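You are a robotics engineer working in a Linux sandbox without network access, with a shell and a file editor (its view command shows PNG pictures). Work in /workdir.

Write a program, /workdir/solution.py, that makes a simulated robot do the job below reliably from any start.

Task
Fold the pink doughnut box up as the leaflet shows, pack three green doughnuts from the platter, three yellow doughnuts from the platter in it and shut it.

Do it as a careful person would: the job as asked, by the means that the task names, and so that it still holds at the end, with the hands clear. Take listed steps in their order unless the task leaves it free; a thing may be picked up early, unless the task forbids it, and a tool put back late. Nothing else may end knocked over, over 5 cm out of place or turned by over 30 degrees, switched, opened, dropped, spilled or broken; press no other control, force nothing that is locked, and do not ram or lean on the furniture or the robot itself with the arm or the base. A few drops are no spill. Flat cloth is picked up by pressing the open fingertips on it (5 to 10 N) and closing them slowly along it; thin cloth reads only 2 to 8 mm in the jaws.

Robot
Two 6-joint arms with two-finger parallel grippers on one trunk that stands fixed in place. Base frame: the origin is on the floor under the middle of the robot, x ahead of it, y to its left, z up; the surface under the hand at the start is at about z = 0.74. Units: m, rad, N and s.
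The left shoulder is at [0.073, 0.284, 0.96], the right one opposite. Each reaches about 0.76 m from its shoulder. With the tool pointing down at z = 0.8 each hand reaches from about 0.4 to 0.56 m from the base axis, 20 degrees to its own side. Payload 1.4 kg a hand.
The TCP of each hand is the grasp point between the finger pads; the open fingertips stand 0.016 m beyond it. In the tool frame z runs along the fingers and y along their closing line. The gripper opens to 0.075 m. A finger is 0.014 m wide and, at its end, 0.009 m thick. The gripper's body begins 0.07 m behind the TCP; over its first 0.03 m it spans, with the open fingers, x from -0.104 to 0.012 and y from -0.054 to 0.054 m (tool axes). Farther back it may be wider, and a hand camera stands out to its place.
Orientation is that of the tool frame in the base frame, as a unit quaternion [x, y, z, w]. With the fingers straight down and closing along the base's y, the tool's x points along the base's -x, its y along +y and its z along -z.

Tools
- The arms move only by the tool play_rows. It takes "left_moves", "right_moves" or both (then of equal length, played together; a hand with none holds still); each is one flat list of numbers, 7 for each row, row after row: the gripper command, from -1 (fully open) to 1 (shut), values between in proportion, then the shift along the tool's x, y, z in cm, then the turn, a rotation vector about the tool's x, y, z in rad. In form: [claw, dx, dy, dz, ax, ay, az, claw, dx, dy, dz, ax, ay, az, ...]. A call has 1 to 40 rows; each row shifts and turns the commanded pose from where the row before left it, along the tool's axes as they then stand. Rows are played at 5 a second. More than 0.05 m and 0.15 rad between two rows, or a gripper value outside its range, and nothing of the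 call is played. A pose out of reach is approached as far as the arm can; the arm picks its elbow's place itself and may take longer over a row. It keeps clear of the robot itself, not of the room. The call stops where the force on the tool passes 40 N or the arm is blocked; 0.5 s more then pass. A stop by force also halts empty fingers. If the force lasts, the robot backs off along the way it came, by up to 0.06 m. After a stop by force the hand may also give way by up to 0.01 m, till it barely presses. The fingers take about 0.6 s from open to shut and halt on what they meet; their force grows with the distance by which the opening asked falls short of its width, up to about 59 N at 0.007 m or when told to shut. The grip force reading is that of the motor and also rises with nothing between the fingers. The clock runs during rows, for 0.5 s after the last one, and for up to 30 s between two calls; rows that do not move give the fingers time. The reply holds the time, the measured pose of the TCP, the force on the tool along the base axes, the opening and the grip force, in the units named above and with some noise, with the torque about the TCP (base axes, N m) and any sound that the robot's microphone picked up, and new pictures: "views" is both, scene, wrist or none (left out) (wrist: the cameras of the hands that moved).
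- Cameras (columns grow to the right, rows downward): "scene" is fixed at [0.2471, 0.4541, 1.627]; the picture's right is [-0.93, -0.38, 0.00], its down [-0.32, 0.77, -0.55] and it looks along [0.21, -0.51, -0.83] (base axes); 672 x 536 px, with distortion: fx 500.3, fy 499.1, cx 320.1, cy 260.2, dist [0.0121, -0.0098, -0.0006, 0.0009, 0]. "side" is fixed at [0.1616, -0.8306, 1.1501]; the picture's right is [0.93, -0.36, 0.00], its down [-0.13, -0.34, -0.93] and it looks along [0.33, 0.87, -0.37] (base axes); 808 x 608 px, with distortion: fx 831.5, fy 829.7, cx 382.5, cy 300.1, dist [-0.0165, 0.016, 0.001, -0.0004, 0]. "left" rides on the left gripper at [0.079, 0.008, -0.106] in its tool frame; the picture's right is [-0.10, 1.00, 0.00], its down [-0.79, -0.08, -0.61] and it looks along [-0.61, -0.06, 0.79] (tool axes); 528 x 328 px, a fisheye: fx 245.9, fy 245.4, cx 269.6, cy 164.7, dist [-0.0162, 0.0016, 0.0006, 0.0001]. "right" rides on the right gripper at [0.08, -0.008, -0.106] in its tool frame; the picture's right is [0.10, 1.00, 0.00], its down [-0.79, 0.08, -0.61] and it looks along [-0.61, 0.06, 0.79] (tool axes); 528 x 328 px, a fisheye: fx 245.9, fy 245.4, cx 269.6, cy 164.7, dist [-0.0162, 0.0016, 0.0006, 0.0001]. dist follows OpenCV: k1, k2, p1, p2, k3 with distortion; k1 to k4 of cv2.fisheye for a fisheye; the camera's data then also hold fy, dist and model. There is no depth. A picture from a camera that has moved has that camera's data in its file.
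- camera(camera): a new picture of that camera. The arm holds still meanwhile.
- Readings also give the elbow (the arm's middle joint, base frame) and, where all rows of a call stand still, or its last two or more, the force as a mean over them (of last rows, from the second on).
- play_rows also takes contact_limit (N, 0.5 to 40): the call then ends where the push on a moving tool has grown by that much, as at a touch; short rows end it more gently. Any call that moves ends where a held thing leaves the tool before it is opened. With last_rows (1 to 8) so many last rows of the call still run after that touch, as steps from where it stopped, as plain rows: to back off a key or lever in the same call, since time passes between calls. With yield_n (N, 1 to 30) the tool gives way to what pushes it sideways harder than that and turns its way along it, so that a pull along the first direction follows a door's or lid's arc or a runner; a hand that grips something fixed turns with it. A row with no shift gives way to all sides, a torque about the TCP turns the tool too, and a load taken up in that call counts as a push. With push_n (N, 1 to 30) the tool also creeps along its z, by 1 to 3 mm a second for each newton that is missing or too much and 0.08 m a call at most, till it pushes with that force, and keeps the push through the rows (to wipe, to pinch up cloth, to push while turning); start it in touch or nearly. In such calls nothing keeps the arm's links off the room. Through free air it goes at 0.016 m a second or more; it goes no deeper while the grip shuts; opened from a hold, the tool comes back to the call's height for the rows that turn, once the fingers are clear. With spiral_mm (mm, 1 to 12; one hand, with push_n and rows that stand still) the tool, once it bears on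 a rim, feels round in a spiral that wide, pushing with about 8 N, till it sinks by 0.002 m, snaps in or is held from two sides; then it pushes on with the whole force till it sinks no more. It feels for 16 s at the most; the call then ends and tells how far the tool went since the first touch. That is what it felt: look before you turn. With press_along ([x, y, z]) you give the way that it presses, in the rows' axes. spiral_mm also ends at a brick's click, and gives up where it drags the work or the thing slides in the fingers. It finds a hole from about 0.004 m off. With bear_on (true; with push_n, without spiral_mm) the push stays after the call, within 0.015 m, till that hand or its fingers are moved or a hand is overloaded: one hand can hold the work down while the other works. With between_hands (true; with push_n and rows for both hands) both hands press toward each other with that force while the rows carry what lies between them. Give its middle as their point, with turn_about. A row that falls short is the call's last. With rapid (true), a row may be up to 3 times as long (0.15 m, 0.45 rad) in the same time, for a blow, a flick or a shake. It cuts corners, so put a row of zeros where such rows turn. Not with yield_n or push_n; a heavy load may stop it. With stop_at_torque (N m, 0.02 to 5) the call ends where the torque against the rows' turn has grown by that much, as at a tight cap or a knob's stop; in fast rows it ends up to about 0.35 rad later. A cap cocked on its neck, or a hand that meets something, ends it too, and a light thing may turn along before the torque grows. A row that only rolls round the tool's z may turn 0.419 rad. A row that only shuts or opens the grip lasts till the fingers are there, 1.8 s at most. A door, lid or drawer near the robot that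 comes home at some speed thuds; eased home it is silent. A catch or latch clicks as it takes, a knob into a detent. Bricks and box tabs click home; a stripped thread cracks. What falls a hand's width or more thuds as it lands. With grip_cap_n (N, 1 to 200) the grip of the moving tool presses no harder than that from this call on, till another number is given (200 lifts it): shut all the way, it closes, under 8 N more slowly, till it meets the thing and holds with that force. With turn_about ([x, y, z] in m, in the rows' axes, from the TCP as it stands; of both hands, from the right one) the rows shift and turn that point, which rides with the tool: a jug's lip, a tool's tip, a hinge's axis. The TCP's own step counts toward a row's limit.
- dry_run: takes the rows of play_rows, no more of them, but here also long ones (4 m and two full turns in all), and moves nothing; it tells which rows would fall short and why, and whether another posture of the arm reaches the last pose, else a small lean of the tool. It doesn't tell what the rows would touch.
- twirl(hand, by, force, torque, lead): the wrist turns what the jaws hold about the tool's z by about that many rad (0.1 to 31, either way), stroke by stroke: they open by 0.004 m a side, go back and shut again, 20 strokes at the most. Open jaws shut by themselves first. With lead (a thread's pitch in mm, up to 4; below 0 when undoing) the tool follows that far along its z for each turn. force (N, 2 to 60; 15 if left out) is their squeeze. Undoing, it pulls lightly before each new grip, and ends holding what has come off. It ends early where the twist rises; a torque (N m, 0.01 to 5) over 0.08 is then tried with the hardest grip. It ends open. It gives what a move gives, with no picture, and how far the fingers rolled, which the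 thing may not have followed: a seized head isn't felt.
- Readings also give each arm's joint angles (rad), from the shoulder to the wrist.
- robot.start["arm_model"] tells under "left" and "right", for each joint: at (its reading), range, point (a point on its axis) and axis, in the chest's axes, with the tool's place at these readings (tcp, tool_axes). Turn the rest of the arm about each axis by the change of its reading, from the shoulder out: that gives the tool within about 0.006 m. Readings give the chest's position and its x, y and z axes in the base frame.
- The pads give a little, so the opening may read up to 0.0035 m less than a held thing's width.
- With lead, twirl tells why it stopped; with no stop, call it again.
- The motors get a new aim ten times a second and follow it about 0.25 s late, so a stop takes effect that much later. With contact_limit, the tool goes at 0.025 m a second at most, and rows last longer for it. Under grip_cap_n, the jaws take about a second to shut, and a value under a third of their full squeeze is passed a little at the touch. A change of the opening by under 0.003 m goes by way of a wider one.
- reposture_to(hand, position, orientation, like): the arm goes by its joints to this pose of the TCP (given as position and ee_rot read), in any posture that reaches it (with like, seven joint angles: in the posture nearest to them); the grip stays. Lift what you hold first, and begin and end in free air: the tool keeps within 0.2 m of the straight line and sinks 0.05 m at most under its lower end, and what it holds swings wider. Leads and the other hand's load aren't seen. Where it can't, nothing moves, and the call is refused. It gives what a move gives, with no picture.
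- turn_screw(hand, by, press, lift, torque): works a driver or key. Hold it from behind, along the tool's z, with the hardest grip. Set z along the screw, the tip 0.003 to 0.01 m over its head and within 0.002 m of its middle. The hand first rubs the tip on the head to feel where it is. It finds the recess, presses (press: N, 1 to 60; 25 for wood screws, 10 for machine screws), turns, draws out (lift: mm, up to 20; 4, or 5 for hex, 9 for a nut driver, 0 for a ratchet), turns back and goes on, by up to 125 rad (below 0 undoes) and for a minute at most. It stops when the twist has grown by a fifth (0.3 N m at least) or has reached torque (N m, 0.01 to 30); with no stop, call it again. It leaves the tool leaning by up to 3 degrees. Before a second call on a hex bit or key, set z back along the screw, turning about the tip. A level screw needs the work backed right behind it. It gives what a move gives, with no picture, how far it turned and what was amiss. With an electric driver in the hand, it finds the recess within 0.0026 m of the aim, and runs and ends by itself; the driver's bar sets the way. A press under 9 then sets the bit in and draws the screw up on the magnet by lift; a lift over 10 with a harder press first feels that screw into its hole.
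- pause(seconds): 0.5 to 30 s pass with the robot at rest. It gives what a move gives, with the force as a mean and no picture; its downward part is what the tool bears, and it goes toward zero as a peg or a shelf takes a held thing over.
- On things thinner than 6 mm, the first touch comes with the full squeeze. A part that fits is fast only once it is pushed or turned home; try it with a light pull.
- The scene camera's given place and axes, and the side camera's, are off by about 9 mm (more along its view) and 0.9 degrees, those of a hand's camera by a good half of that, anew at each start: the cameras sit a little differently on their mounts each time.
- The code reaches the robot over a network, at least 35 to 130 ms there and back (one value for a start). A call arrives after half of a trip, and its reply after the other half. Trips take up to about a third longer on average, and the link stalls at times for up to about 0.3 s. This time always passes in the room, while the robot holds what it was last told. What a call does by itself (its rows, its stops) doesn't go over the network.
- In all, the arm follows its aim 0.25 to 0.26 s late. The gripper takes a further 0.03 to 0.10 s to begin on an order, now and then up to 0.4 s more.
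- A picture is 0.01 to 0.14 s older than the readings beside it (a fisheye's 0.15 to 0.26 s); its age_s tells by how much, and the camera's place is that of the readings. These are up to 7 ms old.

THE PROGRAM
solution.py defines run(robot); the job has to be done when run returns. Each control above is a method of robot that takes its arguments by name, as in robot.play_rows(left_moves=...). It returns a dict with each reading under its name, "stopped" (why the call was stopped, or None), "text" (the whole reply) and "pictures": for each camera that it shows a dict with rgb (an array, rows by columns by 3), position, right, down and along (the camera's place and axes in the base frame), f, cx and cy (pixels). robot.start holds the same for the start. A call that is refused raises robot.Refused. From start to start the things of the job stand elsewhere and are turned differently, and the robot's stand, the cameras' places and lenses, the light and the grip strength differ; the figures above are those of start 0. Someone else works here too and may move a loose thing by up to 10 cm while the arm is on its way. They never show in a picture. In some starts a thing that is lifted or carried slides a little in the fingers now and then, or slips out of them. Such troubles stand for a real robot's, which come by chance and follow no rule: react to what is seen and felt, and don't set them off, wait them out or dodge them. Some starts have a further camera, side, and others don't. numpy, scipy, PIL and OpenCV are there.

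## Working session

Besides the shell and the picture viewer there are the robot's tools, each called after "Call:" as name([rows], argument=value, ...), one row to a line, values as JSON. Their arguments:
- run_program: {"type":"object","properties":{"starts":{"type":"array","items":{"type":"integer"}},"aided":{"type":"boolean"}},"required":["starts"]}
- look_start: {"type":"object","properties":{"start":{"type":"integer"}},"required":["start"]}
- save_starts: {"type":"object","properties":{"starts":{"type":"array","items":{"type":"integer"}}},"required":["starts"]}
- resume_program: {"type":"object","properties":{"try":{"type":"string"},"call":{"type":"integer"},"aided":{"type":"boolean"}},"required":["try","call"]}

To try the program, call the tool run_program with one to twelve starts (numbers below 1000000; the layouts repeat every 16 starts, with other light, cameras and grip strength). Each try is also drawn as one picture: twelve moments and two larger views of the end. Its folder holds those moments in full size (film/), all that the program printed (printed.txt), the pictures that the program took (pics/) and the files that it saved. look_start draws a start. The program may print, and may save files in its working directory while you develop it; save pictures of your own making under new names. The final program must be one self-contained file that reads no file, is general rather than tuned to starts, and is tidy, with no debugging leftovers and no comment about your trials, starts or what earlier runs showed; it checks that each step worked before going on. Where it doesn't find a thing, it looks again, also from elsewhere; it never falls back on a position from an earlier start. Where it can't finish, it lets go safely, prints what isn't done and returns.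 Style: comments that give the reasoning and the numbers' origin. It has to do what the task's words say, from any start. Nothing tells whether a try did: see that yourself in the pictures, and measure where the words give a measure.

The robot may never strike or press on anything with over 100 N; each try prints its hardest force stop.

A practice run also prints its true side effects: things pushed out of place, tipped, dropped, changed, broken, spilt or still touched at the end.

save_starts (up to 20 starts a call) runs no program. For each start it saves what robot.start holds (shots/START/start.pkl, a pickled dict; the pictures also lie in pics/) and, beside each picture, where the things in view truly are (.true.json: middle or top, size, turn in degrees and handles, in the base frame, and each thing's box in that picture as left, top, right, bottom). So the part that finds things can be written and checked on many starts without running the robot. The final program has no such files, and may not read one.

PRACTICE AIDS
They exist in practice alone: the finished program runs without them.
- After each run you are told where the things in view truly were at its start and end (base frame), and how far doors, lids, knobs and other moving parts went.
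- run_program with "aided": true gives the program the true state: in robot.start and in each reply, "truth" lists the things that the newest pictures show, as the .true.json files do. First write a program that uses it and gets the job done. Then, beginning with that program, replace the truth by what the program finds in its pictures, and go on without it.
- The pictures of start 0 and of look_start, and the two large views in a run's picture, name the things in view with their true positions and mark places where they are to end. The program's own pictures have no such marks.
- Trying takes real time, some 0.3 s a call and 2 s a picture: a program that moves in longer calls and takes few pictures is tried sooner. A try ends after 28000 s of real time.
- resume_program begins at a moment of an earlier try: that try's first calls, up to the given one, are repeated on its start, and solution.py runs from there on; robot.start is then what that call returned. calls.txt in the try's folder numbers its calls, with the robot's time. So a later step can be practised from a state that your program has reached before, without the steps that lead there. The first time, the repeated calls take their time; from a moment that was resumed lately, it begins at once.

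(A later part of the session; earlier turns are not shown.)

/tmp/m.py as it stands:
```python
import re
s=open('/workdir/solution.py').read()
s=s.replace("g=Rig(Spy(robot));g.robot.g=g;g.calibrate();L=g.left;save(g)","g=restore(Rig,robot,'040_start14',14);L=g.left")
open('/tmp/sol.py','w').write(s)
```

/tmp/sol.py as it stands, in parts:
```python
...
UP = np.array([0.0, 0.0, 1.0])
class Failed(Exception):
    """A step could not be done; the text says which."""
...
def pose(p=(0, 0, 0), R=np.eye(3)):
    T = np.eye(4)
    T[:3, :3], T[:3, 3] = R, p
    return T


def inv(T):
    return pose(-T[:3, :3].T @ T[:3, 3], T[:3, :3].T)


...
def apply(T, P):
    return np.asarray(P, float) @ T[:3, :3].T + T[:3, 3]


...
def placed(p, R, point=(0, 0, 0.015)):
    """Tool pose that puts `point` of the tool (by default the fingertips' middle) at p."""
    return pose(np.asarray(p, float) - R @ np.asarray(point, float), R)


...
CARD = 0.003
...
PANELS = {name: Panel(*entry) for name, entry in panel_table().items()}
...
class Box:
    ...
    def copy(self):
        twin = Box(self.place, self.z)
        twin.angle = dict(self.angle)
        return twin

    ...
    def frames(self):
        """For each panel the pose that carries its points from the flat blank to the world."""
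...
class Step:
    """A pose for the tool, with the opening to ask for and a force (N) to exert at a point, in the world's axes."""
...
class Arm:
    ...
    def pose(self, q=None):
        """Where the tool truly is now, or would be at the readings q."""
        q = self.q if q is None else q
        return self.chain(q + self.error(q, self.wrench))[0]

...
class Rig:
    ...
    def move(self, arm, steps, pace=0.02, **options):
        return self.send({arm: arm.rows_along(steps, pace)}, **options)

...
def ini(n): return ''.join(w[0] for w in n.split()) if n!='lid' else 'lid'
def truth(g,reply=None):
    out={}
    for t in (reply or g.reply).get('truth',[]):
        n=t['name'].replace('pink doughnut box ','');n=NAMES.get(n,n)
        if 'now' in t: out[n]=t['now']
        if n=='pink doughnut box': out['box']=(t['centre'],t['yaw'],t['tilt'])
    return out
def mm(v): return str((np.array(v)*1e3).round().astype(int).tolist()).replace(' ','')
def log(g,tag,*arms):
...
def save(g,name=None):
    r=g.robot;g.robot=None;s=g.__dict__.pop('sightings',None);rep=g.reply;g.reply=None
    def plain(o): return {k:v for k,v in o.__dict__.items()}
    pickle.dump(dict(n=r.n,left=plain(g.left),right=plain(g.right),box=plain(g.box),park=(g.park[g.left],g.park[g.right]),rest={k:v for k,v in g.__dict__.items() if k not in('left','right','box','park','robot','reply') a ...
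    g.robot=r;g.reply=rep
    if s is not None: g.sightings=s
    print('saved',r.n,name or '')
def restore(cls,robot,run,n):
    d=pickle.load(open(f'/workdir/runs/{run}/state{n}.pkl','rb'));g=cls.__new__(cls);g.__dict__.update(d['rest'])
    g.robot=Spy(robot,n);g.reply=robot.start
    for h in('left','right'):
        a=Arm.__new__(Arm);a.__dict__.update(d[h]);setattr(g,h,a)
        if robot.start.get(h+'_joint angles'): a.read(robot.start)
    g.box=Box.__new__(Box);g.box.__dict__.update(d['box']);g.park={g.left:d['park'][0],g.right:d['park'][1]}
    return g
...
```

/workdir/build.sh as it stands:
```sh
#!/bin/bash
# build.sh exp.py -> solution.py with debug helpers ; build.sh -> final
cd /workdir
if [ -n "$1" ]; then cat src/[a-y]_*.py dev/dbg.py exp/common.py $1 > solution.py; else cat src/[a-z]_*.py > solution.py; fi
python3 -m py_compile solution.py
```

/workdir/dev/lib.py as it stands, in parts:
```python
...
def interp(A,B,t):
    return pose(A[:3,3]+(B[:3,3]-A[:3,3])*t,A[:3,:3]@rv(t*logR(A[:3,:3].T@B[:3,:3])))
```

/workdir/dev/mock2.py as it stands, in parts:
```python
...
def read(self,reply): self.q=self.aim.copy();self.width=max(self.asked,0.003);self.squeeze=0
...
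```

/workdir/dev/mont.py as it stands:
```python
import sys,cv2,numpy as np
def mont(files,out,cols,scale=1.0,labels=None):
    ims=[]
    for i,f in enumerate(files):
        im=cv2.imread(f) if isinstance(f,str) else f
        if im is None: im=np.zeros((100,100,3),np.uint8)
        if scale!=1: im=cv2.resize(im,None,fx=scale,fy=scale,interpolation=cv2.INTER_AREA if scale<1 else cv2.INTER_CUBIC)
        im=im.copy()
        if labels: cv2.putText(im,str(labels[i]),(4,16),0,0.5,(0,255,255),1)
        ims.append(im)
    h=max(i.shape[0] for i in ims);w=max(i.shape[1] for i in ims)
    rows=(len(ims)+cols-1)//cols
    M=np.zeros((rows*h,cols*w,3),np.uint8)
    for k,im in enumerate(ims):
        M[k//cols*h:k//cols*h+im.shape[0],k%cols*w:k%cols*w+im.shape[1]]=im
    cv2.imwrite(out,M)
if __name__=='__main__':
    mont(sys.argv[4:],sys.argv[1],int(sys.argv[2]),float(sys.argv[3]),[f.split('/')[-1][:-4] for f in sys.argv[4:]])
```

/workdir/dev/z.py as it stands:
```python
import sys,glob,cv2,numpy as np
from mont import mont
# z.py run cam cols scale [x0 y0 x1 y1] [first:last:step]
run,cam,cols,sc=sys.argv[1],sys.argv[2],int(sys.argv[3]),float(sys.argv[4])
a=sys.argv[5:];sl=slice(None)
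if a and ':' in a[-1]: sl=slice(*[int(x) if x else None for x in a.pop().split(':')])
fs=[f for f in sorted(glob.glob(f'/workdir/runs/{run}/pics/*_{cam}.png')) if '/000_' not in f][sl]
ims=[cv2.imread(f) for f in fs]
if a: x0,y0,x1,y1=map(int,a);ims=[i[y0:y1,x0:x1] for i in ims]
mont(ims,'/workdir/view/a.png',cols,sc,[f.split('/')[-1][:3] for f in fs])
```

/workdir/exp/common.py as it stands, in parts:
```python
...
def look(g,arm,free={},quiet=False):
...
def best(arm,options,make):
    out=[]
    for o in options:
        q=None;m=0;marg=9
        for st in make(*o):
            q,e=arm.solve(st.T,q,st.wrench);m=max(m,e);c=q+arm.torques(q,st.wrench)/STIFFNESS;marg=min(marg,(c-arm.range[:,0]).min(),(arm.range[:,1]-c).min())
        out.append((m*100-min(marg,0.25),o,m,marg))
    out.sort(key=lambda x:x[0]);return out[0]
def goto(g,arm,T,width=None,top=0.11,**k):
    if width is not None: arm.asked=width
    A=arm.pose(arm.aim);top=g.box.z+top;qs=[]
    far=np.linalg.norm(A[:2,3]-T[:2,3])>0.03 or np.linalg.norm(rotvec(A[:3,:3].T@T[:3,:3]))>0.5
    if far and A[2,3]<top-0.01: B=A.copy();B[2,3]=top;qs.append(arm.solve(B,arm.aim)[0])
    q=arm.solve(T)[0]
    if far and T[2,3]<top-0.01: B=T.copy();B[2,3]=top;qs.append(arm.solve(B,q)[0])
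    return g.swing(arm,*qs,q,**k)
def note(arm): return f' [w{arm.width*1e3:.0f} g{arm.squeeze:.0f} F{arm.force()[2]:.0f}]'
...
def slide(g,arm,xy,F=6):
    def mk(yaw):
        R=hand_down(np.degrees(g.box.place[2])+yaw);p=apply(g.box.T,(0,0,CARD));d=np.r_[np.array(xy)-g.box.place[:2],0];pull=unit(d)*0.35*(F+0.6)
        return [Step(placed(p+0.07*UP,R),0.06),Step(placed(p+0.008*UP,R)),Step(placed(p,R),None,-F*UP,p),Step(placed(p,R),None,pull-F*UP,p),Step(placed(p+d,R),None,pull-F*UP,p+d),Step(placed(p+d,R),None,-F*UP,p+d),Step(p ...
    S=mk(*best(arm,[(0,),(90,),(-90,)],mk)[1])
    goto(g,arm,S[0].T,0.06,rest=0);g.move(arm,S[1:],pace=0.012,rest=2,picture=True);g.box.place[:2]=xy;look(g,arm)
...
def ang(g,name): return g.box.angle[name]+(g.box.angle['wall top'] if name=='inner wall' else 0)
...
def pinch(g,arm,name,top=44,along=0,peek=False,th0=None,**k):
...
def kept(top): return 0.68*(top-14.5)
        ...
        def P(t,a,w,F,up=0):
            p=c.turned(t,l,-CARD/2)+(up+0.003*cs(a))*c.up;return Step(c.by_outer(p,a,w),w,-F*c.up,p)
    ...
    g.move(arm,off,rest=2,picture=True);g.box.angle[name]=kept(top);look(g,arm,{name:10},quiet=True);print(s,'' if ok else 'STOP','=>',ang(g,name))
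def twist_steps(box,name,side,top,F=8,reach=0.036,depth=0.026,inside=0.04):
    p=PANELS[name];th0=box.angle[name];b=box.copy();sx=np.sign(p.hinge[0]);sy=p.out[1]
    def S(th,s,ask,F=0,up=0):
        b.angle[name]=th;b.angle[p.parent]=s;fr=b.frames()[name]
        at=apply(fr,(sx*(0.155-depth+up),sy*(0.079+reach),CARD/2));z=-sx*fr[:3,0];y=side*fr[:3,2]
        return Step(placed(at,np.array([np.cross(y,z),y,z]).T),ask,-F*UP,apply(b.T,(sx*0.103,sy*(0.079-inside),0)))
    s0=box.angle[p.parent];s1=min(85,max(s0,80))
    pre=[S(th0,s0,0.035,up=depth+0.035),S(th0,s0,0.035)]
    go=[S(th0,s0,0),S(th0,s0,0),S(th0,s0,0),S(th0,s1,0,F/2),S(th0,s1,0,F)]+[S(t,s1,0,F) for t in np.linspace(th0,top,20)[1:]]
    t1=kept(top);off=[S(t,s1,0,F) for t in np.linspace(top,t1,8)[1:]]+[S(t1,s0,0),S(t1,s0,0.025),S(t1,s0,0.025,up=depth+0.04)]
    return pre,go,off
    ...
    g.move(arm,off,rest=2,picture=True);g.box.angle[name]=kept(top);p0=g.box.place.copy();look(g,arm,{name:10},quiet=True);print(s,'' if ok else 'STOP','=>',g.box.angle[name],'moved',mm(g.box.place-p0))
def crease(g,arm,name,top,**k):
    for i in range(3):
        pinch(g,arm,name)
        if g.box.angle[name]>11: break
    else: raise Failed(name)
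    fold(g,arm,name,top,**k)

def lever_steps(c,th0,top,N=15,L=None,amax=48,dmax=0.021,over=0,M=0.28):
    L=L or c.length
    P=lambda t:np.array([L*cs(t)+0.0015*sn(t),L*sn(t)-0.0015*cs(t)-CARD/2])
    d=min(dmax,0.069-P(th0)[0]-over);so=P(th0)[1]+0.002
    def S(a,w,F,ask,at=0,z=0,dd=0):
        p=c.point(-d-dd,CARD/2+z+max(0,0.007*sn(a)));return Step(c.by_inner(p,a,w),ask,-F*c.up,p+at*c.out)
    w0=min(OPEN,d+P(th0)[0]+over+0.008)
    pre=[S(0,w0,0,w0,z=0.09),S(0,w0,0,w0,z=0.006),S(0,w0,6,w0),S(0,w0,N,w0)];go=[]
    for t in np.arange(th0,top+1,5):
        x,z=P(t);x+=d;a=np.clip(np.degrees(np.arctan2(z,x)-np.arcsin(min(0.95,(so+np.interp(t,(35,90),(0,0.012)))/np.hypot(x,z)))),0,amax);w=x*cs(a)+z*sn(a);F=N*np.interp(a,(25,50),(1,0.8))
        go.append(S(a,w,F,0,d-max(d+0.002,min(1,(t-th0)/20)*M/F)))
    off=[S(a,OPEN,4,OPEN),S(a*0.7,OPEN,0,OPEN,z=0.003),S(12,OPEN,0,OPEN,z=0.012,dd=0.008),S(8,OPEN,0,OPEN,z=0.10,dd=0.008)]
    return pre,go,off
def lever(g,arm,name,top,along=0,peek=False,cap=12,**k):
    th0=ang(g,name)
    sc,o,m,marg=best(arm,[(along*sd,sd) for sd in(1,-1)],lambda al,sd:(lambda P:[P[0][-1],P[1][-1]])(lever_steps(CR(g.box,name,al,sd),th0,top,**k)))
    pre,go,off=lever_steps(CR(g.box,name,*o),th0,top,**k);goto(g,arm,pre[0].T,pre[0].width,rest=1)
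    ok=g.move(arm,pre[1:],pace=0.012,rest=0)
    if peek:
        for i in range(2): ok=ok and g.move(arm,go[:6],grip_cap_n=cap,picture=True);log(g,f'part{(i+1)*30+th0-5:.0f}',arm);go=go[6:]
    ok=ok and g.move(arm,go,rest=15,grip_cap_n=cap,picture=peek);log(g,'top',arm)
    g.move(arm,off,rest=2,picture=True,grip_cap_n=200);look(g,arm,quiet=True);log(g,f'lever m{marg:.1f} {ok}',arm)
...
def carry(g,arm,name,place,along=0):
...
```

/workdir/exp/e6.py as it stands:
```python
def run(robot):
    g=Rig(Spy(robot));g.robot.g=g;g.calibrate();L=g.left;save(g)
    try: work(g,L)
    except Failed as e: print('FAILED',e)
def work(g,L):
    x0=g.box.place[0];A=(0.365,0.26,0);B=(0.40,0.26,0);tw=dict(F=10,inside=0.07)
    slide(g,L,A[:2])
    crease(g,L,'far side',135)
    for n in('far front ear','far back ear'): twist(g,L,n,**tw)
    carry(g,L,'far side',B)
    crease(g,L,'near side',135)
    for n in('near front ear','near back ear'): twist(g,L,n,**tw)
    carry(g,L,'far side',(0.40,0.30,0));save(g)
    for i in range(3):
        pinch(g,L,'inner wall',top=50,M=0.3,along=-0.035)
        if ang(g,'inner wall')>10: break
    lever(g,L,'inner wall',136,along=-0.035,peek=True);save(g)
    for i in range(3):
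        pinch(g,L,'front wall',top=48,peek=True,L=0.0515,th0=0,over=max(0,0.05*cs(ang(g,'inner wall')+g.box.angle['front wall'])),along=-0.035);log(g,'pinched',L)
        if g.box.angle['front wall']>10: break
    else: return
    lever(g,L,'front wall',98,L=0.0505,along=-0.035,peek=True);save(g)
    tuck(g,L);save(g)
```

Call:
run_program(starts=[12,14], aided=true)

```text
start 12: the program crashed; ended at 337 s after 94 calls; force stops 0; side effects: box front is still touched; box inner is still touched; picture: runs/044_start12/film.png
truly, at the start (base frame, m): pink doughnut box middle [0.399, 0.234, 0.741], turned -7.0 degrees; green doughnut middle [0.421, -0.054, 0.755], turned 114.0 degrees; pink doughnut box inside top [0.399, 0.236, 0.743], turned -7.0 degrees; green doughnut middle [0.448, -0.207, 0.755], turned -170.0 degrees; green doughnut middle [0.511, -0.117, 0.755], turned 43.0 degrees; yellow doughnut middle [0.525, -0.193, 0.755], turned -99.0 degrees; yellow doughnut middle [0.435, -0.13, 0.755], turned -28.0 degrees; yellow doughnut middle [0.498, -0.04, 0.755], turned -175.0 degrees; platter middle [0.473, -0.124, 0.746], turned 10.0 degrees; pink doughnut box left front ear middle [0.254, 0.143, 0.741], turned to -0.0 degrees (shut 90.0, open 0.0); pink doughnut box front wall middle [0.386, 0.129, 0.741], turned to -0.0 degrees (shut 90.0, open 0.0); pink doughnut box left side middle [0.266, 0.25, 0.741], turned to 0.0 degrees (shut 90.0, open 0.0); pink doughnut box wall top middle [0.383, 0.101, 0.741], turned to -0.0 degrees (shut 90.0, open 0.0); pink doughnut box inner wall middle [0.38, 0.074, 0.741], turned to -0.0 degrees (shut 90.0, open 0.0); pink doughnut box left back ear middle [0.278, 0.355, 0.741], turned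 to 0.0 degrees (shut 90.0, open 0.0); pink doughnut box back wall middle [0.411, 0.34, 0.741], turned to -0.0 degrees (shut 90.0, open 0.0)
truly, at the end (base frame, m): pink doughnut box middle [0.408, 0.328, 0.742], turned -5.0 degrees; green doughnut middle [0.43, -0.061, 0.755], turned 113.0 degrees; pink doughnut box inside top [0.409, 0.33, 0.743], turned -5.0 degrees; green doughnut middle [0.456, -0.215, 0.755], turned -171.0 degrees; green doughnut middle [0.519, -0.125, 0.755], turned 43.0 degrees; yellow doughnut middle [0.533, -0.202, 0.755], turned -99.0 degrees; yellow doughnut middle [0.443, -0.138, 0.755], turned -29.0 degrees; yellow doughnut middle [0.506, -0.048, 0.755], turned -175.0 degrees; pink doughnut box inner wall middle [0.395, 0.173, 0.759], turned to 13.3 degrees (shut 90.0, open 0.0); pink doughnut box wall top middle [0.397, 0.195, 0.743], turned to 24.5 degrees (shut 90.0, open 0.0); pink doughnut box front wall middle [0.399, 0.222, 0.741], turned to -0.1 degrees (shut 90.0, open 0.0); pink doughnut box left front ear middle [0.314, 0.25, 0.772], turned to 74.6 degrees (shut 90.0, open 0.0); pink doughnut box right front ear middle [0.492, 0.227, 0.771], turned to 56.9 degrees (shut 90.0, open 0.0); pink doughnut box left side middle [0.294, 0.338, 0.765], turned to 75.4 degrees (shut 90.0, open 0.0); pink doughnut box right side middle [0.523, 0.318, 0.765], turned to 75.3 degrees (shut 90.0, open 0.0); pink doughnut box left back ear middle [0.327, 0.42, 0.772], turned to 77.9 degrees (shut 90.0, open 0.0)
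truly, parts that move: pink doughnut box left front ear turns from 90 (shut) to 0 (open) degrees: -0 at the start, -0.4 to 133.9 on the way, 74.6 at the end; pink doughnut box front wall turns from 90 (shut) to 0 (open) degrees: -0 at the start, -0.6 to 0.7 on the way, -0.1 at the end; pink doughnut box left side turns from 90 (shut) to 0 (open) degrees: 0 at the start, 0 to 134.6 on the way, 75.4 at the end; pink doughnut box wall top turns from 90 (shut) to 0 (open) degrees: -0 at the start, -0 to 39.3 on the way, 24.5 at the end; pink doughnut box inner wall turns from 90 (shut) to 0 (open) degrees: -0 at the start, -0.1 to 22.8 on the way, 13.3 at the end; pink doughnut box left back ear turns from 90 (shut) to 0 (open) degrees: 0 at the start, -0.5 to 139.7 on the way, 77.9 at the end; pink doughnut box back wall turns from 90 (shut) to 0 (open) degrees: -0 at the start, -0.7 to 0.1 on the way, -0.2 at the end; pink doughnut box left lid wing turns from 90 (shut) to 0 (open) degrees: 0 at the start, 0 to 0.1 on the way, 0.1 at the end
-1 m0.7 e-2 [w69 g8 F18] [w41 g15 F11]  => 7.6000000000000005
pinch iw -1 m0.8 e-2 [w66 g8 F17] [w42 g14 F10]  => 11.0
86 part36 l[-39,-145,16] e[-4,0,1] r[0,0,0] F[-1,2,10] R12 w66.7 g7 box[4,-7,1]y-2t0 iw=12 wt=24 nfe=75 ffe=57 ns=75 fs=75 nbe=78
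87 part66 l[-39,-142,23] e[-4,-4,0] r[-1,1,0] F[0,0,11] R11 w48.7 g2 box[6,1,2]y-2t0 wt=34
88 top l[-38,-132,27] e[-3,-14,14] r[-3,1,0] F[-1,-5,12] R17 w45.2 g10 box[7,5,2]y-2t0 iw=23 wt=39
89 lever m0.9 True l[-36,-158,111] e[0,1,2] r[0,0,0] F[0,0,0] R1 w75.1 g0 box[4,-8,2]y-2t0 iw=7 wt=17
saved 89 
solution.py:775: RuntimeWarning: invalid value encountered in sqrt
  w-=0.0005;ez=L*sn(t)-CARD;D=np.hypot(w,hc);d=np.sqrt(D*D-ez*ez)-L*cs(t);a=np.degrees(np.arcsin(ez/D)-np.arctan2(hc,w))
solution.py:775: RuntimeWarning: invalid value encountered in arcsin
  w-=0.0005;ez=L*sn(t)-CARD;D=np.hypot(w,hc);d=np.sqrt(D*D-ez*ez)-L*cs(t);a=np.degrees(np.arcsin(ez/D)-np.arctan2(hc,w))
Traceback (most recent call last):
  File "solution.py", line 916, in run
    try: work(g,L)
         ~~~~^^^^^
  File "solution.py", line 932, in work
    pinch(g,L,'front wall',top=48,peek=True,L=0.0515,th0=0,over=max(0,0.05*cs(ang(g,'inner wall')+g.box.angle['front wall'])),along=-0.035);log(g,'pinched',L)
    ~~~~~^^^^^^^^^^^^^^^^^^^^^^^^^^^^^^^^^^^^^^^^^^^^^^^^^^^^^^^^^^^^^^^^^^^^^^^^^^^^^^^^^^^^^^^^^^^^^^^^^^^^^^^^^^^^^^^^^^^^^^^^^^^^^^^^^^
  File "solution.py", line 791, in pinch
    ok=ok and g.move(arm,roll[:1],rest=0) and g.move(arm,roll[1:],rest=8,grip_cap_n=18,picture=peek);s+=note(arm)
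                                              ~~~~~~^^^^^^^^^^^^^^^^^^^^^^^^^^^^^^^^^^^^^^^^^^^^^^^^
  File "solution.py", line 551, in move
    return self.send({arm: arm.rows_along(steps, pace)}, **options)
                           ~~~~~~~~~~~~~~^^^^^^^^^^^^^
  File "solution.py", line 505, in rows_along
    count = int(max(np.linalg.norm(step.T[:3, 3] - A[:3, 3]) / pace, np.linalg.norm(step.wrench - before) / 5,
            ~~~^^^^^^^^^^^^^^^^^^^^^^^^^^^^^^^^^^^^^^^^^^^^^^^^^^^^^^^^^^^^^^^^^^^^^^^^^^^^^^^^^^^^^^^^^^^^^^^
ValueError: cannot convert float NaN to integer

start 14: the program crashed; ended at 328 s after 87 calls; force stops 0; side effects: box front is still touched; box inner is still touched; picture: runs/044_start14/film.png
truly, at the start (base frame, m): pink doughnut box middle [0.449, 0.243, 0.741], turned -5.0 degrees; green doughnut middle [0.445, -0.131, 0.755], turned -69.0 degrees; pink doughnut box inside top [0.449, 0.245, 0.743], turned -5.0 degrees; green doughnut middle [0.385, -0.039, 0.755], turned 78.0 degrees; green doughnut middle [0.537, -0.07, 0.755], turned 2.0 degrees; yellow doughnut middle [0.522, -0.147, 0.755], turned 73.0 degrees; yellow doughnut middle [0.369, -0.115, 0.755], turned 149.0 degrees; yellow doughnut middle [0.461, -0.055, 0.755], turned -140.0 degrees; pink doughnut box left front ear middle [0.307, 0.148, 0.741], turned to -0.0 degrees (shut 90.0, open 0.0); pink doughnut box left side middle [0.316, 0.255, 0.741], turned to 0.0 degrees (shut 90.0, open 0.0); pink doughnut box front wall middle [0.44, 0.138, 0.741], turned to -0.0 degrees (shut 90.0, open 0.0); pink doughnut box wall top middle [0.437, 0.11, 0.741], turned to -0.0 degrees (shut 90.0, open 0.0); pink doughnut box inner wall middle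 [0.435, 0.083, 0.741], turned to -0.0 degrees (shut 90.0, open 0.0); platter middle [0.453, -0.093, 0.746], turned -102.0 degrees; pink doughnut box left back ear middle [0.326, 0.361, 0.741], turned to 0.0 degrees (shut 90.0, open 0.0); pink doughnut box back wall middle [0.459, 0.349, 0.741], turned to -0.0 degrees (shut 90.0, open 0.0)
truly, at the end (base frame, m): pink doughnut box middle [0.398, 0.335, 0.742], turned 0.0 degrees; green doughnut middle [0.445, -0.131, 0.755], turned -69.0 degrees; pink doughnut box inside top [0.398, 0.336, 0.743], turned 0.0 degrees; green doughnut middle [0.385, -0.039, 0.755], turned 78.0 degrees; green doughnut middle [0.537, -0.07, 0.755], turned 2.0 degrees; yellow doughnut middle [0.522, -0.147, 0.755], turned 73.0 degrees; yellow doughnut middle [0.369, -0.115, 0.755], turned 149.0 degrees; yellow doughnut middle [0.461, -0.055, 0.755], turned -140.0 degrees; pink doughnut box inner wall middle [0.398, 0.179, 0.76], turned to 12.4 degrees (shut 90.0, open 0.0); pink doughnut box wall top middle [0.398, 0.201, 0.743], turned to 26.7 degrees (shut 90.0, open 0.0); pink doughnut box front wall middle [0.398, 0.228, 0.741], turned to -0.1 degrees (shut 90.0, open 0.0); pink doughnut box left front ear middle [0.31, 0.249, 0.772], turned to 75.9 degrees (shut 90.0, open 0.0); pink doughnut box right front ear middle [0.489, 0.242, 0.772], turned to 60.2 degrees (shut 90.0, open 0.0); pink doughnut box left side middle [0.283, 0.335, 0.765], turned to 75.6 degrees (shut 90.0, open 0.0); pink doughnut box right side middle [0.513, 0.335, 0.765], turned to 74.7 degrees (shut 90.0, open 0.0); pink doughnut box left back ear middle [0.309, 0.419, 0.772], turned to 77.6 degrees (shut 90.0, open 0.0)
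truly, parts that move: pink doughnut box left front ear turns from 90 (shut) to 0 (open) degrees: -0 at the start, -0.6 to 135.7 on the way, 75.9 at the end; pink doughnut box left side turns from 90 (shut) to 0 (open) degrees: 0 at the start, 0 to 134.7 on the way, 75.6 at the end; pink doughnut box front wall turns from 90 (shut) to 0 (open) degrees: -0 at the start, -0.3 to 0.3 on the way, -0.1 at the end; pink doughnut box wall top turns from 90 (shut) to 0 (open) degrees: -0 at the start, -0 to 44.4 on the way, 26.7 at the end; pink doughnut box inner wall turns from 90 (shut) to 0 (open) degrees: -0 at the start, -0 to 22.8 on the way, 12.4 at the end; pink doughnut box left back ear turns from 90 (shut) to 0 (open) degrees: 0 at the start, -0.7 to 138.7 on the way, 77.6 at the end; pink doughnut box back wall turns from 90 (shut) to 0 (open) degrees: -0 at the start, -0 to 0.1 on the way, -0 at the end; pink doughnut box left lid wing turns from 90 (shut) to 0 (open) degrees: 0 at the start, 0 to 0.2 on the way, 0.2 at the end

pinch iw -1 m0.7 e3 [w66 g9 F19] [w42 g14 F11]  => 9.5
pinch iw -1 m0.7 e2 [w63 g7 F20] [w43 g15 F9]  => 13.0
79 part38 l[-35,-145,15] e[0,0,1] r[0,0,0] F[-1,2,12] R14 w61.4 g9 box[-6,9,3]y1t0 iw=11 wt=25 nfe=76 ffe=60 ns=76 fs=75 nbe=78
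80 part68 l[-35,-142,23] e[0,-5,1] r[-1,0,0] F[-1,0,12] R18 w50.8 g4 box[-6,11,3]y1t0 iw=16 wt=40
81 top l[-35,-136,27] e[0,-18,12] r[-4,1,0] F[-1,-7,10] R18 w42.1 g10 box[-6,16,3]y1t0 iw=23 wt=44
82 lever m0.9 True l[-33,-159,109] e[2,-3,0] r[0,0,0] F[-1,-1,-3] R2 w75.1 g0 box[-6,9,3]y1t0 iw=7 wt=21
saved 82 
solution.py:775: RuntimeWarning: invalid value encountered in sqrt
  w-=0.0005;ez=L*sn(t)-CARD;D=np.hypot(w,hc);d=np.sqrt(D*D-ez*ez)-L*cs(t);a=np.degrees(np.arcsin(ez/D)-np.arctan2(hc,w))
solution.py:775: RuntimeWarning: invalid value encountered in arcsin
  w-=0.0005;ez=L*sn(t)-CARD;D=np.hypot(w,hc);d=np.sqrt(D*D-ez*ez)-L*cs(t);a=np.degrees(np.arcsin(ez/D)-np.arctan2(hc,w))
Traceback (most recent call last):
  File "solution.py", line 916, in run
    try: work(g,L)
         ~~~~^^^^^
  File "solution.py", line 932, in work
    pinch(g,L,'front wall',top=48,peek=True,L=0.0515,th0=0,over=max(0,0.05*cs(ang(g,'inner wall')+g.box.angle['front wall'])),along=-0.035);log(g,'pinched',L)
    ~~~~~^^^^^^^^^^^^^^^^^^^^^^^^^^^^^^^^^^^^^^^^^^^^^^^^^^^^^^^^^^^^^^^^^^^^^^^^^^^^^^^^^^^^^^^^^^^^^^^^^^^^^^^^^^^^^^^^^^^^^^^^^^^^^^^^^^
  File "solution.py", line 791, in pinch
    ok=ok and g.move(arm,roll[:1],rest=0) and g.move(arm,roll[1:],rest=8,grip_cap_n=18,picture=peek);s+=note(arm)
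                                              ~~~~~~^^^^^^^^^^^^^^^^^^^^^^^^^^^^^^^^^^^^^^^^^^^^^^^^
  File "solution.py", line 551, in move
    return self.send({arm: arm.rows_along(steps, pace)}, **options)
                           ~~~~~~~~~~~~~~^^^^^^^^^^^^^
  File "solution.py", line 505, in rows_along
    count = int(max(np.linalg.norm(step.T[:3, 3] - A[:3, 3]) / pace, np.linalg.norm(step.wrench - before) / 5,
            ~~~^^^^^^^^^^^^^^^^^^^^^^^^^^^^^^^^^^^^^^^^^^^^^^^^^^^^^^^^^^^^^^^^^^^^^^^^^^^^^^^^^^^^^^^^^^^^^^^
ValueError: cannot convert float NaN to integer
```

```bash
cd /workdir; for s in 12 14; do head -n 24 runs/044_start$s/printed.txt | grep -v "^pinch .s\|^fold" | cut -c1-130 | head -14; done; cd dev; python3 z.py 044_start14 left 3 0.9 -7::
```

```text
saved 14 
  look 0.96 [12,-6] -2 
  look 0.00 [0,0] 0 ffe=71+-10(70.6)
  OFF TRUTH [33,49,-498]
twist ffe 1 m0.2 >138 [w2 g55 F11]  => 70.6 moved [-33,-49,498]
twist fbe -1 m0.4 >138 [w2 g55 F12]  => 68.8 moved [2,-6,43]
carry [-2,-2,9] 
  OFF TRUTH [17,-1,2]
twist nfe 1 m0.6 >138 [w2 g55 F10]  => 75.5 moved [-9,8,86]
  OFF TRUTH [9,5,17]
twist nbe -1 m0.3 >138 [w2 g55 F4]  => 78.8 moved [-2,4,24]
carry [-2,-3,-1] 
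saved 62 
pinch iw -1 m0.7 e-1 [w69 g11 F20] [w7 g0 F11]  => 0.2
saved 14 
  look 1.00 [24,-7] -6 
twist ffe 1 m0.1 >138 [w2 g51 F11]  => 75.4 moved [1,2,-9]
twist fbe -1 m0.1 >138 [w2 g51 F11]  => 70.9 moved [1,-20,121]
carry [0,-4,1] 
  OFF TRUTH [15,-3,12]
twist nfe 1 m0.6 >138 [w2 g51 F5]  => 76.5 moved [-9,2,37]
twist nbe -1 m0.4 >138 [w2 g51 F3]  => 78.3 moved [0,0,0]
carry [-1,-2,5] 
saved 62 
pinch iw -1 m0.7 e3 [w66 g9 F19] [w42 g14 F11]  => 9.5
pinch iw -1 m0.7 e2 [w63 g7 F20] [w43 g15 F9]  => 13.0
79 part38 l[-35,-145,15] e[0,0,1] r[0,0,0] F[-1,2,12] R14 w61.4 g9 box[-6,9,3]y1t0 iw=11 wt=25 nfe=76 ffe=60 ns=76 fs=75 nbe=78
80 part68 l[-35,-142,23] e[0,-5,1] r[-1,0,0] F[-1,0,12] R18 w50.8 g4 box[-6,11,3]y1t0 iw=16 wt=40
```

View /workdir/view/a.png

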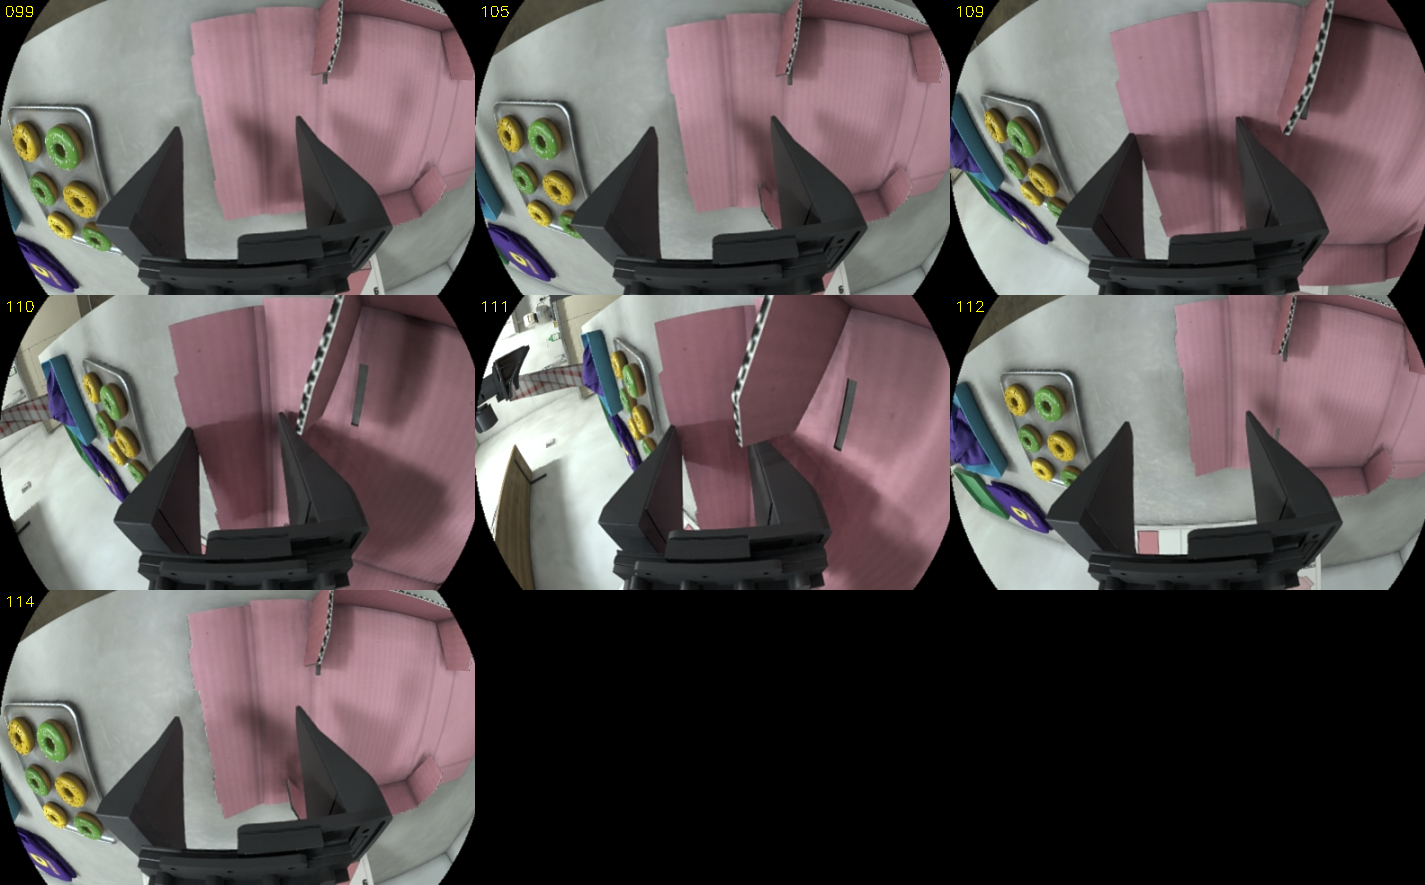

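```bash
cd /workdir; cat > exp/e7.py <<'E'
def run(robot):
    g=restore(Rig,robot,'044_start12',14);L=g.left;arm=L;A=(0.365,0.26,0)
    slide(g,L,A[:2]);crease(g,L,'far side',135);save(g)
    name='far front ear';k=dict(F=10,inside=0.07);top=138
    sc,o,m,marg=best(arm,[(1,),(-1,)],lambda sd:(lambda P:[P[0][-1],P[1][12],P[1][-1]])(twist_steps(g.box,name,sd,top,**k)))
    pre,go,off=twist_steps(g.box,name,*o,top,**k);goto(g,arm,pre[0].T,pre[0].width,rest=2,picture=True);look(g,arm,quiet=True)
    pre,go,off=twist_steps(g.box,name,*o,top,**k)
    for tag,S in(('pre',pre),('shut',go[:3]),('press',go[3:5]),('a',go[5:11]),('b',go[11:17]),('c',go[17:]),('back',off[:7]),('unload',off[7:8]),('open',off[8:9]),('up',off[9:])):
        g.move(arm,S,picture=True);log(g,tag,arm)
E
./build.sh exp/e7.py
```

```text
(no output)
```

Call:
resume_program(try="044_start12", call=14, aided=true)

```text
start 12: the program ran to its end; ended at 126 s after 24 calls; force stops 0; side effects: none; picture: runs/045_start12/film.png
truly, at the start (base frame, m): pink doughnut box middle [0.399, 0.234, 0.741], turned -7.0 degrees; green doughnut middle [0.421, -0.054, 0.755], turned 114.0 degrees; pink doughnut box inside top [0.399, 0.236, 0.743], turned -7.0 degrees; green doughnut middle [0.448, -0.207, 0.755], turned -170.0 degrees; green doughnut middle [0.511, -0.117, 0.755], turned 43.0 degrees; yellow doughnut middle [0.525, -0.193, 0.755], turned -99.0 degrees; yellow doughnut middle [0.435, -0.13, 0.755], turned -28.0 degrees; yellow doughnut middle [0.498, -0.04, 0.755], turned -175.0 degrees; platter middle [0.473, -0.124, 0.746], turned 10.0 degrees; pink doughnut box left front ear middle [0.254, 0.143, 0.741], turned to -0.0 degrees (shut 90.0, open 0.0); pink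 doughnut box front wall middle [0.386, 0.129, 0.741], turned to -0.0 degrees (shut 90.0, open 0.0); pink doughnut box left side middle [0.266, 0.25, 0.741], turned to 0.0 degrees (shut 90.0, open 0.0); pink doughnut box wall top middle [0.383, 0.101, 0.741], turned to -0.0 degrees (shut 90.0, open 0.0); pink doughnut box inner wall middle [0.38, 0.074, 0.741], turned to -0.0 degrees (shut 90.0, open 0.0); pink doughnut box left back ear middle [0.278, 0.355, 0.741], turned to 0.0 degrees (shut 90.0, open 0.0); pink doughnut box back wall middle [0.411, 0.34, 0.741], turned to -0.0 degrees (shut 90.0, open 0.0)
truly, at the end (base frame, m): pink doughnut box middle [0.358, 0.21, 0.741], turned 10.0 degrees; green doughnut middle [0.421, -0.054, 0.755], turned 114.0 degrees; pink doughnut box inside top [0.357, 0.212, 0.743], turned 10.0 degrees; green doughnut middle [0.448, -0.207, 0.755], turned -170.0 degrees; green doughnut middle [0.511, -0.117, 0.755], turned 43.0 degrees; yellow doughnut middle [0.525, -0.193, 0.755], turned -99.0 degrees; yellow doughnut middle [0.435, -0.13, 0.755], turned -28.0 degrees; yellow doughnut middle [0.498, -0.04, 0.755], turned -175.0 degrees; pink doughnut box right front ear middle [0.465, 0.136, 0.774], turned to 63.3 degrees (shut 90.0, open 0.0); pink doughnut box right side middle [0.473, 0.231, 0.765], turned to 69.9 degrees (shut 90.0, open 0.0); pink doughnut box front wall middle [0.376, 0.105, 0.742], turned to 0.6 degrees (shut 90.0, open 0.0); pink doughnut box wall top middle [0.381, 0.078, 0.742], turned to 0.2 degrees (shut 90.0, open 0.0); pink doughnut box inner wall middle [0.386, 0.051, 0.742], turned to 0.1 degrees (shut 90.0, open 0.0); pink doughnut box right back ear middle [0.455, 0.335, 0.764], turned to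 -1.3 degrees (shut 90.0, open 0.0); pink doughnut box back wall middle [0.339, 0.314, 0.741], turned to -0.0 degrees (shut 90.0, open 0.0); pink doughnut box left front ear middle [0.245, 0.081, 0.742], turned to 1.2 degrees (shut 90.0, open 0.0)
truly, parts that move: pink doughnut box left front ear turns from 90 (shut) to 0 (open) degrees: -0 at the start, -0 to 2.3 on the way, 1.2 at the end; pink doughnut box front wall turns from 90 (shut) to 0 (open) degrees: -0 at the start, -0 to 2.6 on the way, 0.6 at the end; pink doughnut box left side turns from 90 (shut) to 0 (open) degrees: 0 at the start, 0 to 0.2 on the way, 0.2 at the end; pink doughnut box wall top turns from 90 (shut) to 0 (open) degrees: -0 at the start, -0 to 0.2 on the way, 0.2 at the end; pink doughnut box inner wall turns from 90 (shut) to 0 (open) degrees: -0 at the start, -0 to 0.1 on the way, 0.1 at the end; pink doughnut box left back ear turns from 90 (shut) to 0 (open) degrees: 0 at the start, 0 to 0.1 on the way, 0.1 at the end; pink doughnut box back wall turns from 90 (shut) to 0 (open) degrees: -0 at the start, -1.3 to 0.1 on the way, -0 at the end; pink doughnut box left lid wing turns from 90 (shut) to 0 (open) degrees: 0 at the start, 0 to 0 on the way, 0 at the end
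  look 0.96 [17,-9] -1 
pinch fs -1 m0.6 e-4 [w69 g11 F18] [w32 g0 F8]  => 16.8
fold fs 1 m0.5 17>135 [w1 g55 F2]  => 76.0
saved 27 
29 pre l[111,-115,15] e[-4,0,-6] r[0,1,0] F[-1,0,-2] R5 w34.6 g0 box[3,-7,2]y-2t0 fs=76
30 shut l[111,-115,15] e[-4,0,-6] r[0,1,0] F[-1,0,-2] R3 w1.6 g55 box[2,-7,2]y-2t0
31 press l[113,-115,15] e[-1,0,-6] r[0,0,-1] F[-1,4,5] R8 w1.6 g55 box[4,-8,1]y-1t0 fs=80
32 a l[81,-106,20] e[-7,0,-6] r[1,2,2] F[-1,3,5] R8 w2.6 g55 box[5,3,1]y-7t0 ffe=37 fs=77
33 b l[72,-77,25] e[-5,4,-2] r[2,1,-1] F[1,4,9] R10 w2.2 g55 box[13,14,1]y-12t0 ffe=77 fs=74
34 c l[82,-51,23] e[-7,1,-2] r[0,1,3] F[0,2,9] R9 w1.9 g56 box[17,17,2]y-14t0 ffe=122
35 back l[74,-84,25] e[-3,-2,-2] r[-2,1,0] F[0,2,10] R10 w1.9 g55 box[-21,-48,5]y17t2 ffe=103 fw=3
36 unload l[78,-84,29] e[-1,-1,-1] r[-1,1,0] F[0,-1,1] R8 w1.9 g55 box[-18,-49,10]y16t4 fs=71
37 open l[79,-86,30] e[0,-3,1] r[-2,0,0] F[1,-1,2] R1 w24.9 g0 box[-18,-49,1]y16t0 ffe=84
38 up l[83,-81,87] e[-6,1,-3] r[0,2,0] F[-1,0,-2] R2 w24.9 g0 box[-17,-44,1]y17t0 ffe=63
```

```bash
cd /workdir; python3 - <<'E'
s=open('exp/common.py').read()
a=s.index("def twist_steps");b=s.index("def crease")
s=s[:a]+'''def twist_steps(box,name,side,top,F=8,reach=0.034,depth=0.026,inside=0.055,lean=80,off=np.eye(4)):
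    p=PANELS[name];th0=box.angle[name];b=box.copy();sx=np.sign(p.hinge[0]);sy=p.out[1]
    def S(th,s,ask,F=0,up=0,inside=inside):
        b.angle[name]=th;b.angle[p.parent]=s;fr=b.frames()[name]
        at=apply(fr,(sx*(0.155-depth+up),sy*(0.079+reach),CARD/2));z=-sx*fr[:3,0];y=side*fr[:3,2]
        return Step(placed(at,np.array([np.cross(y,z),y,z]).T)@off,ask,-F*UP,apply(b.T,(sx*0.106,sy*(0.079-inside),0)))
    s0=box.angle[p.parent];s1=max(s0,lean)
    pre=[S(th0,s0,0.035,up=depth+0.035),S(th0,s0,0.035)]
    go=[S(th0,s1,0,F/2),S(th0,s1,0,F)]+[S(t,s1,0,F) for t in np.linspace(th0,top,24)[1:]]
    t1=0.6*(top-14.5);off=[S(t1+(top-t1)*f,s1,0,F*(0.3+0.5*f),inside=inside*f*f) for f in np.linspace(1,0,10)[1:]]+[S(t1,s0,0),S(t1,s0,0.025),S(t1,s0,0.025,up=depth+0.04)]
    return pre,go,off
def twist(g,arm,name,top=138,hold=3,peek=False,**k):
    for lean in(76,80,84):
        k['lean']=lean;sc,o,m,marg=best(arm,[(1,),(-1,)],lambda sd:(lambda P:[P[0][-1],P[1][6],P[1][12],P[1][18],P[1][-1]])(twist_steps(g.box,name,sd,top,**k)))
        if marg>0.06: break
    if m>0.005: raise Failed(f'twist {name} out of reach {m}')
    pre,go,off=twist_steps(g.box,name,*o,top,**k);goto(g,arm,pre[0].T,pre[0].width,rest=2,picture=True);look(g,arm,quiet=True)
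    pre,go,off=twist_steps(g.box,name,*o,top,**k);ok=g.move(arm,pre+[Step(pre[-1].T,0)],pace=0.012,rest=3)
    e=(inv(pre[-1].T)@arm.pose())[:3,3];e[1]=0;pre,go,off=twist_steps(g.box,name,*o,top,off=pose(e*[0,0,1]),**k)
    ok=ok and g.move(arm,go,rest=hold*5,picture=peek);s=f'twist {ini(name)} {o[0]} l{lean} m{marg:.1f} e{mm(e)}'+note(arm)
    if peek: t=truth(g);s+=f" top{t[name]:.0f} y{t['box'][1]-np.degrees(g.box.place[2]):.0f}"
    g.move(arm,off,rest=2,picture=True);g.box.angle[name]=kept(top);p0=g.box.place.copy();look(g,arm,{name:10},quiet=True);print(s,'' if ok else 'STOP','=>',g.box.angle[name],'moved',mm(g.box.place-p0))
'''+s[b:]
s=s.replace("(so+np.interp(t,(35,90),(0,0.012)))","(so+np.interp(t,(45,90),(0,0.006)))").replace("N=15,L=None,amax=48,dmax=0.021,over=0,M=0.28","N=18,L=None,amax=52,dmax=0.021,over=0,M=0.35").replace("peek=False,cap=12","peek=False,cap=24")
open('exp/common.py','w').write(s)
s=open('exp/e6.py').read()
s=s.replace("tw=dict(F=10,inside=0.07)","tw=dict(peek=True)").replace("A=(0.365,0.26,0);B=(0.40,0.26,0)","A=(0.365,0.29,0);B=(0.40,0.27,0)").replace("-0.035","-0.04")
s=s.replace("    crease(g,L,'far side',135)\n","    crease(g,L,'far side',135);carry(g,L,'far side',A)\n").replace("peek=True);save(g)\n    for i in range(3):\n        pinch(g,L,'front","peek=True);save(g)\n    if ang(g,'inner wall')<62: return\n    for i in range(3):\n        pinch(g,L,'front")
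s=s.replace("    carry(g,L,'far side',(0.40,0.30,0));save(g)","    save(g)")
open('exp/e6.py','w').write(s)
E
./build.sh exp/e6.py;python3 dev/mock2.py 14 2>&1 | cut -c1-150 | tail -14
```

```text
Traceback (most recent call last):
  File "/workdir/dev/mock2.py", line 25, in <module>
    S['run'](Mock())
    ~~~~~~~~^^^^^^^^
  File "/tmp/sol.py", line 918, in run
    try: work(g,L)
         ~~~~^^^^^
  File "/tmp/sol.py", line 924, in work
    for n in('far front ear','far back ear'): twist(g,L,n,**tw)
                                              ~~~~~^^^^^^^^^^^^
  File "/tmp/sol.py", line 851, in twist
    if peek: t=truth(g);s+=f" top{t[name]:.0f} y{t['box'][1]-np.degrees(g.box.place[2]):.0f}"
                                  ~^^^^^^
KeyError: 'far front ear'
```

```bash
cd /workdir; sed -i "s/if peek: t=truth(g);s+=f\" top{t\[name\]:.0f}/if peek and 'box' in truth(g): t=truth(g);s+=f\" top{t.get(name)}/" exp/common.py; ./build.sh exp/e6.py;python3 dev/mock2.py 14 2>&1 | cut -c1-150 | tail -14
```

```text
carry [0,0,0] 
twist ffe 1 l76 m0.3 e[0,0,0] [w3 g0 F8]  => 83.98 moved [0,0,0]
twist fbe -1 l76 m0.4 e[0,0,0] [w3 g0 F8]  => 83.98 moved [0,0,0]
carry [0,0,0] 
pinch ns 1 m0.4 e0 [w3 g0 F20] [w3 g0 F15]  => 18
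fold ns 1 m0.1 18>135 [w3 g0 F4]  => 81.94000000000001
twist nfe 1 l76 m0.6 e[0,0,0] [w3 g0 F6]  => 83.98 moved [0,0,0]
twist nbe -1 l76 m0.5 e[0,0,0] [w3 g0 F5]  => 83.98 moved [0,0,0]
saved 58 
pinch iw -1 m0.7 e0 [w3 g0 F19] [w3 g0 F13]  => 18.0
saved 71 
pinch fw -1 m0.7 e0 [w3 g0 F17] [w3 g0 F12]  => 18
saved 84 
saved 92 
```

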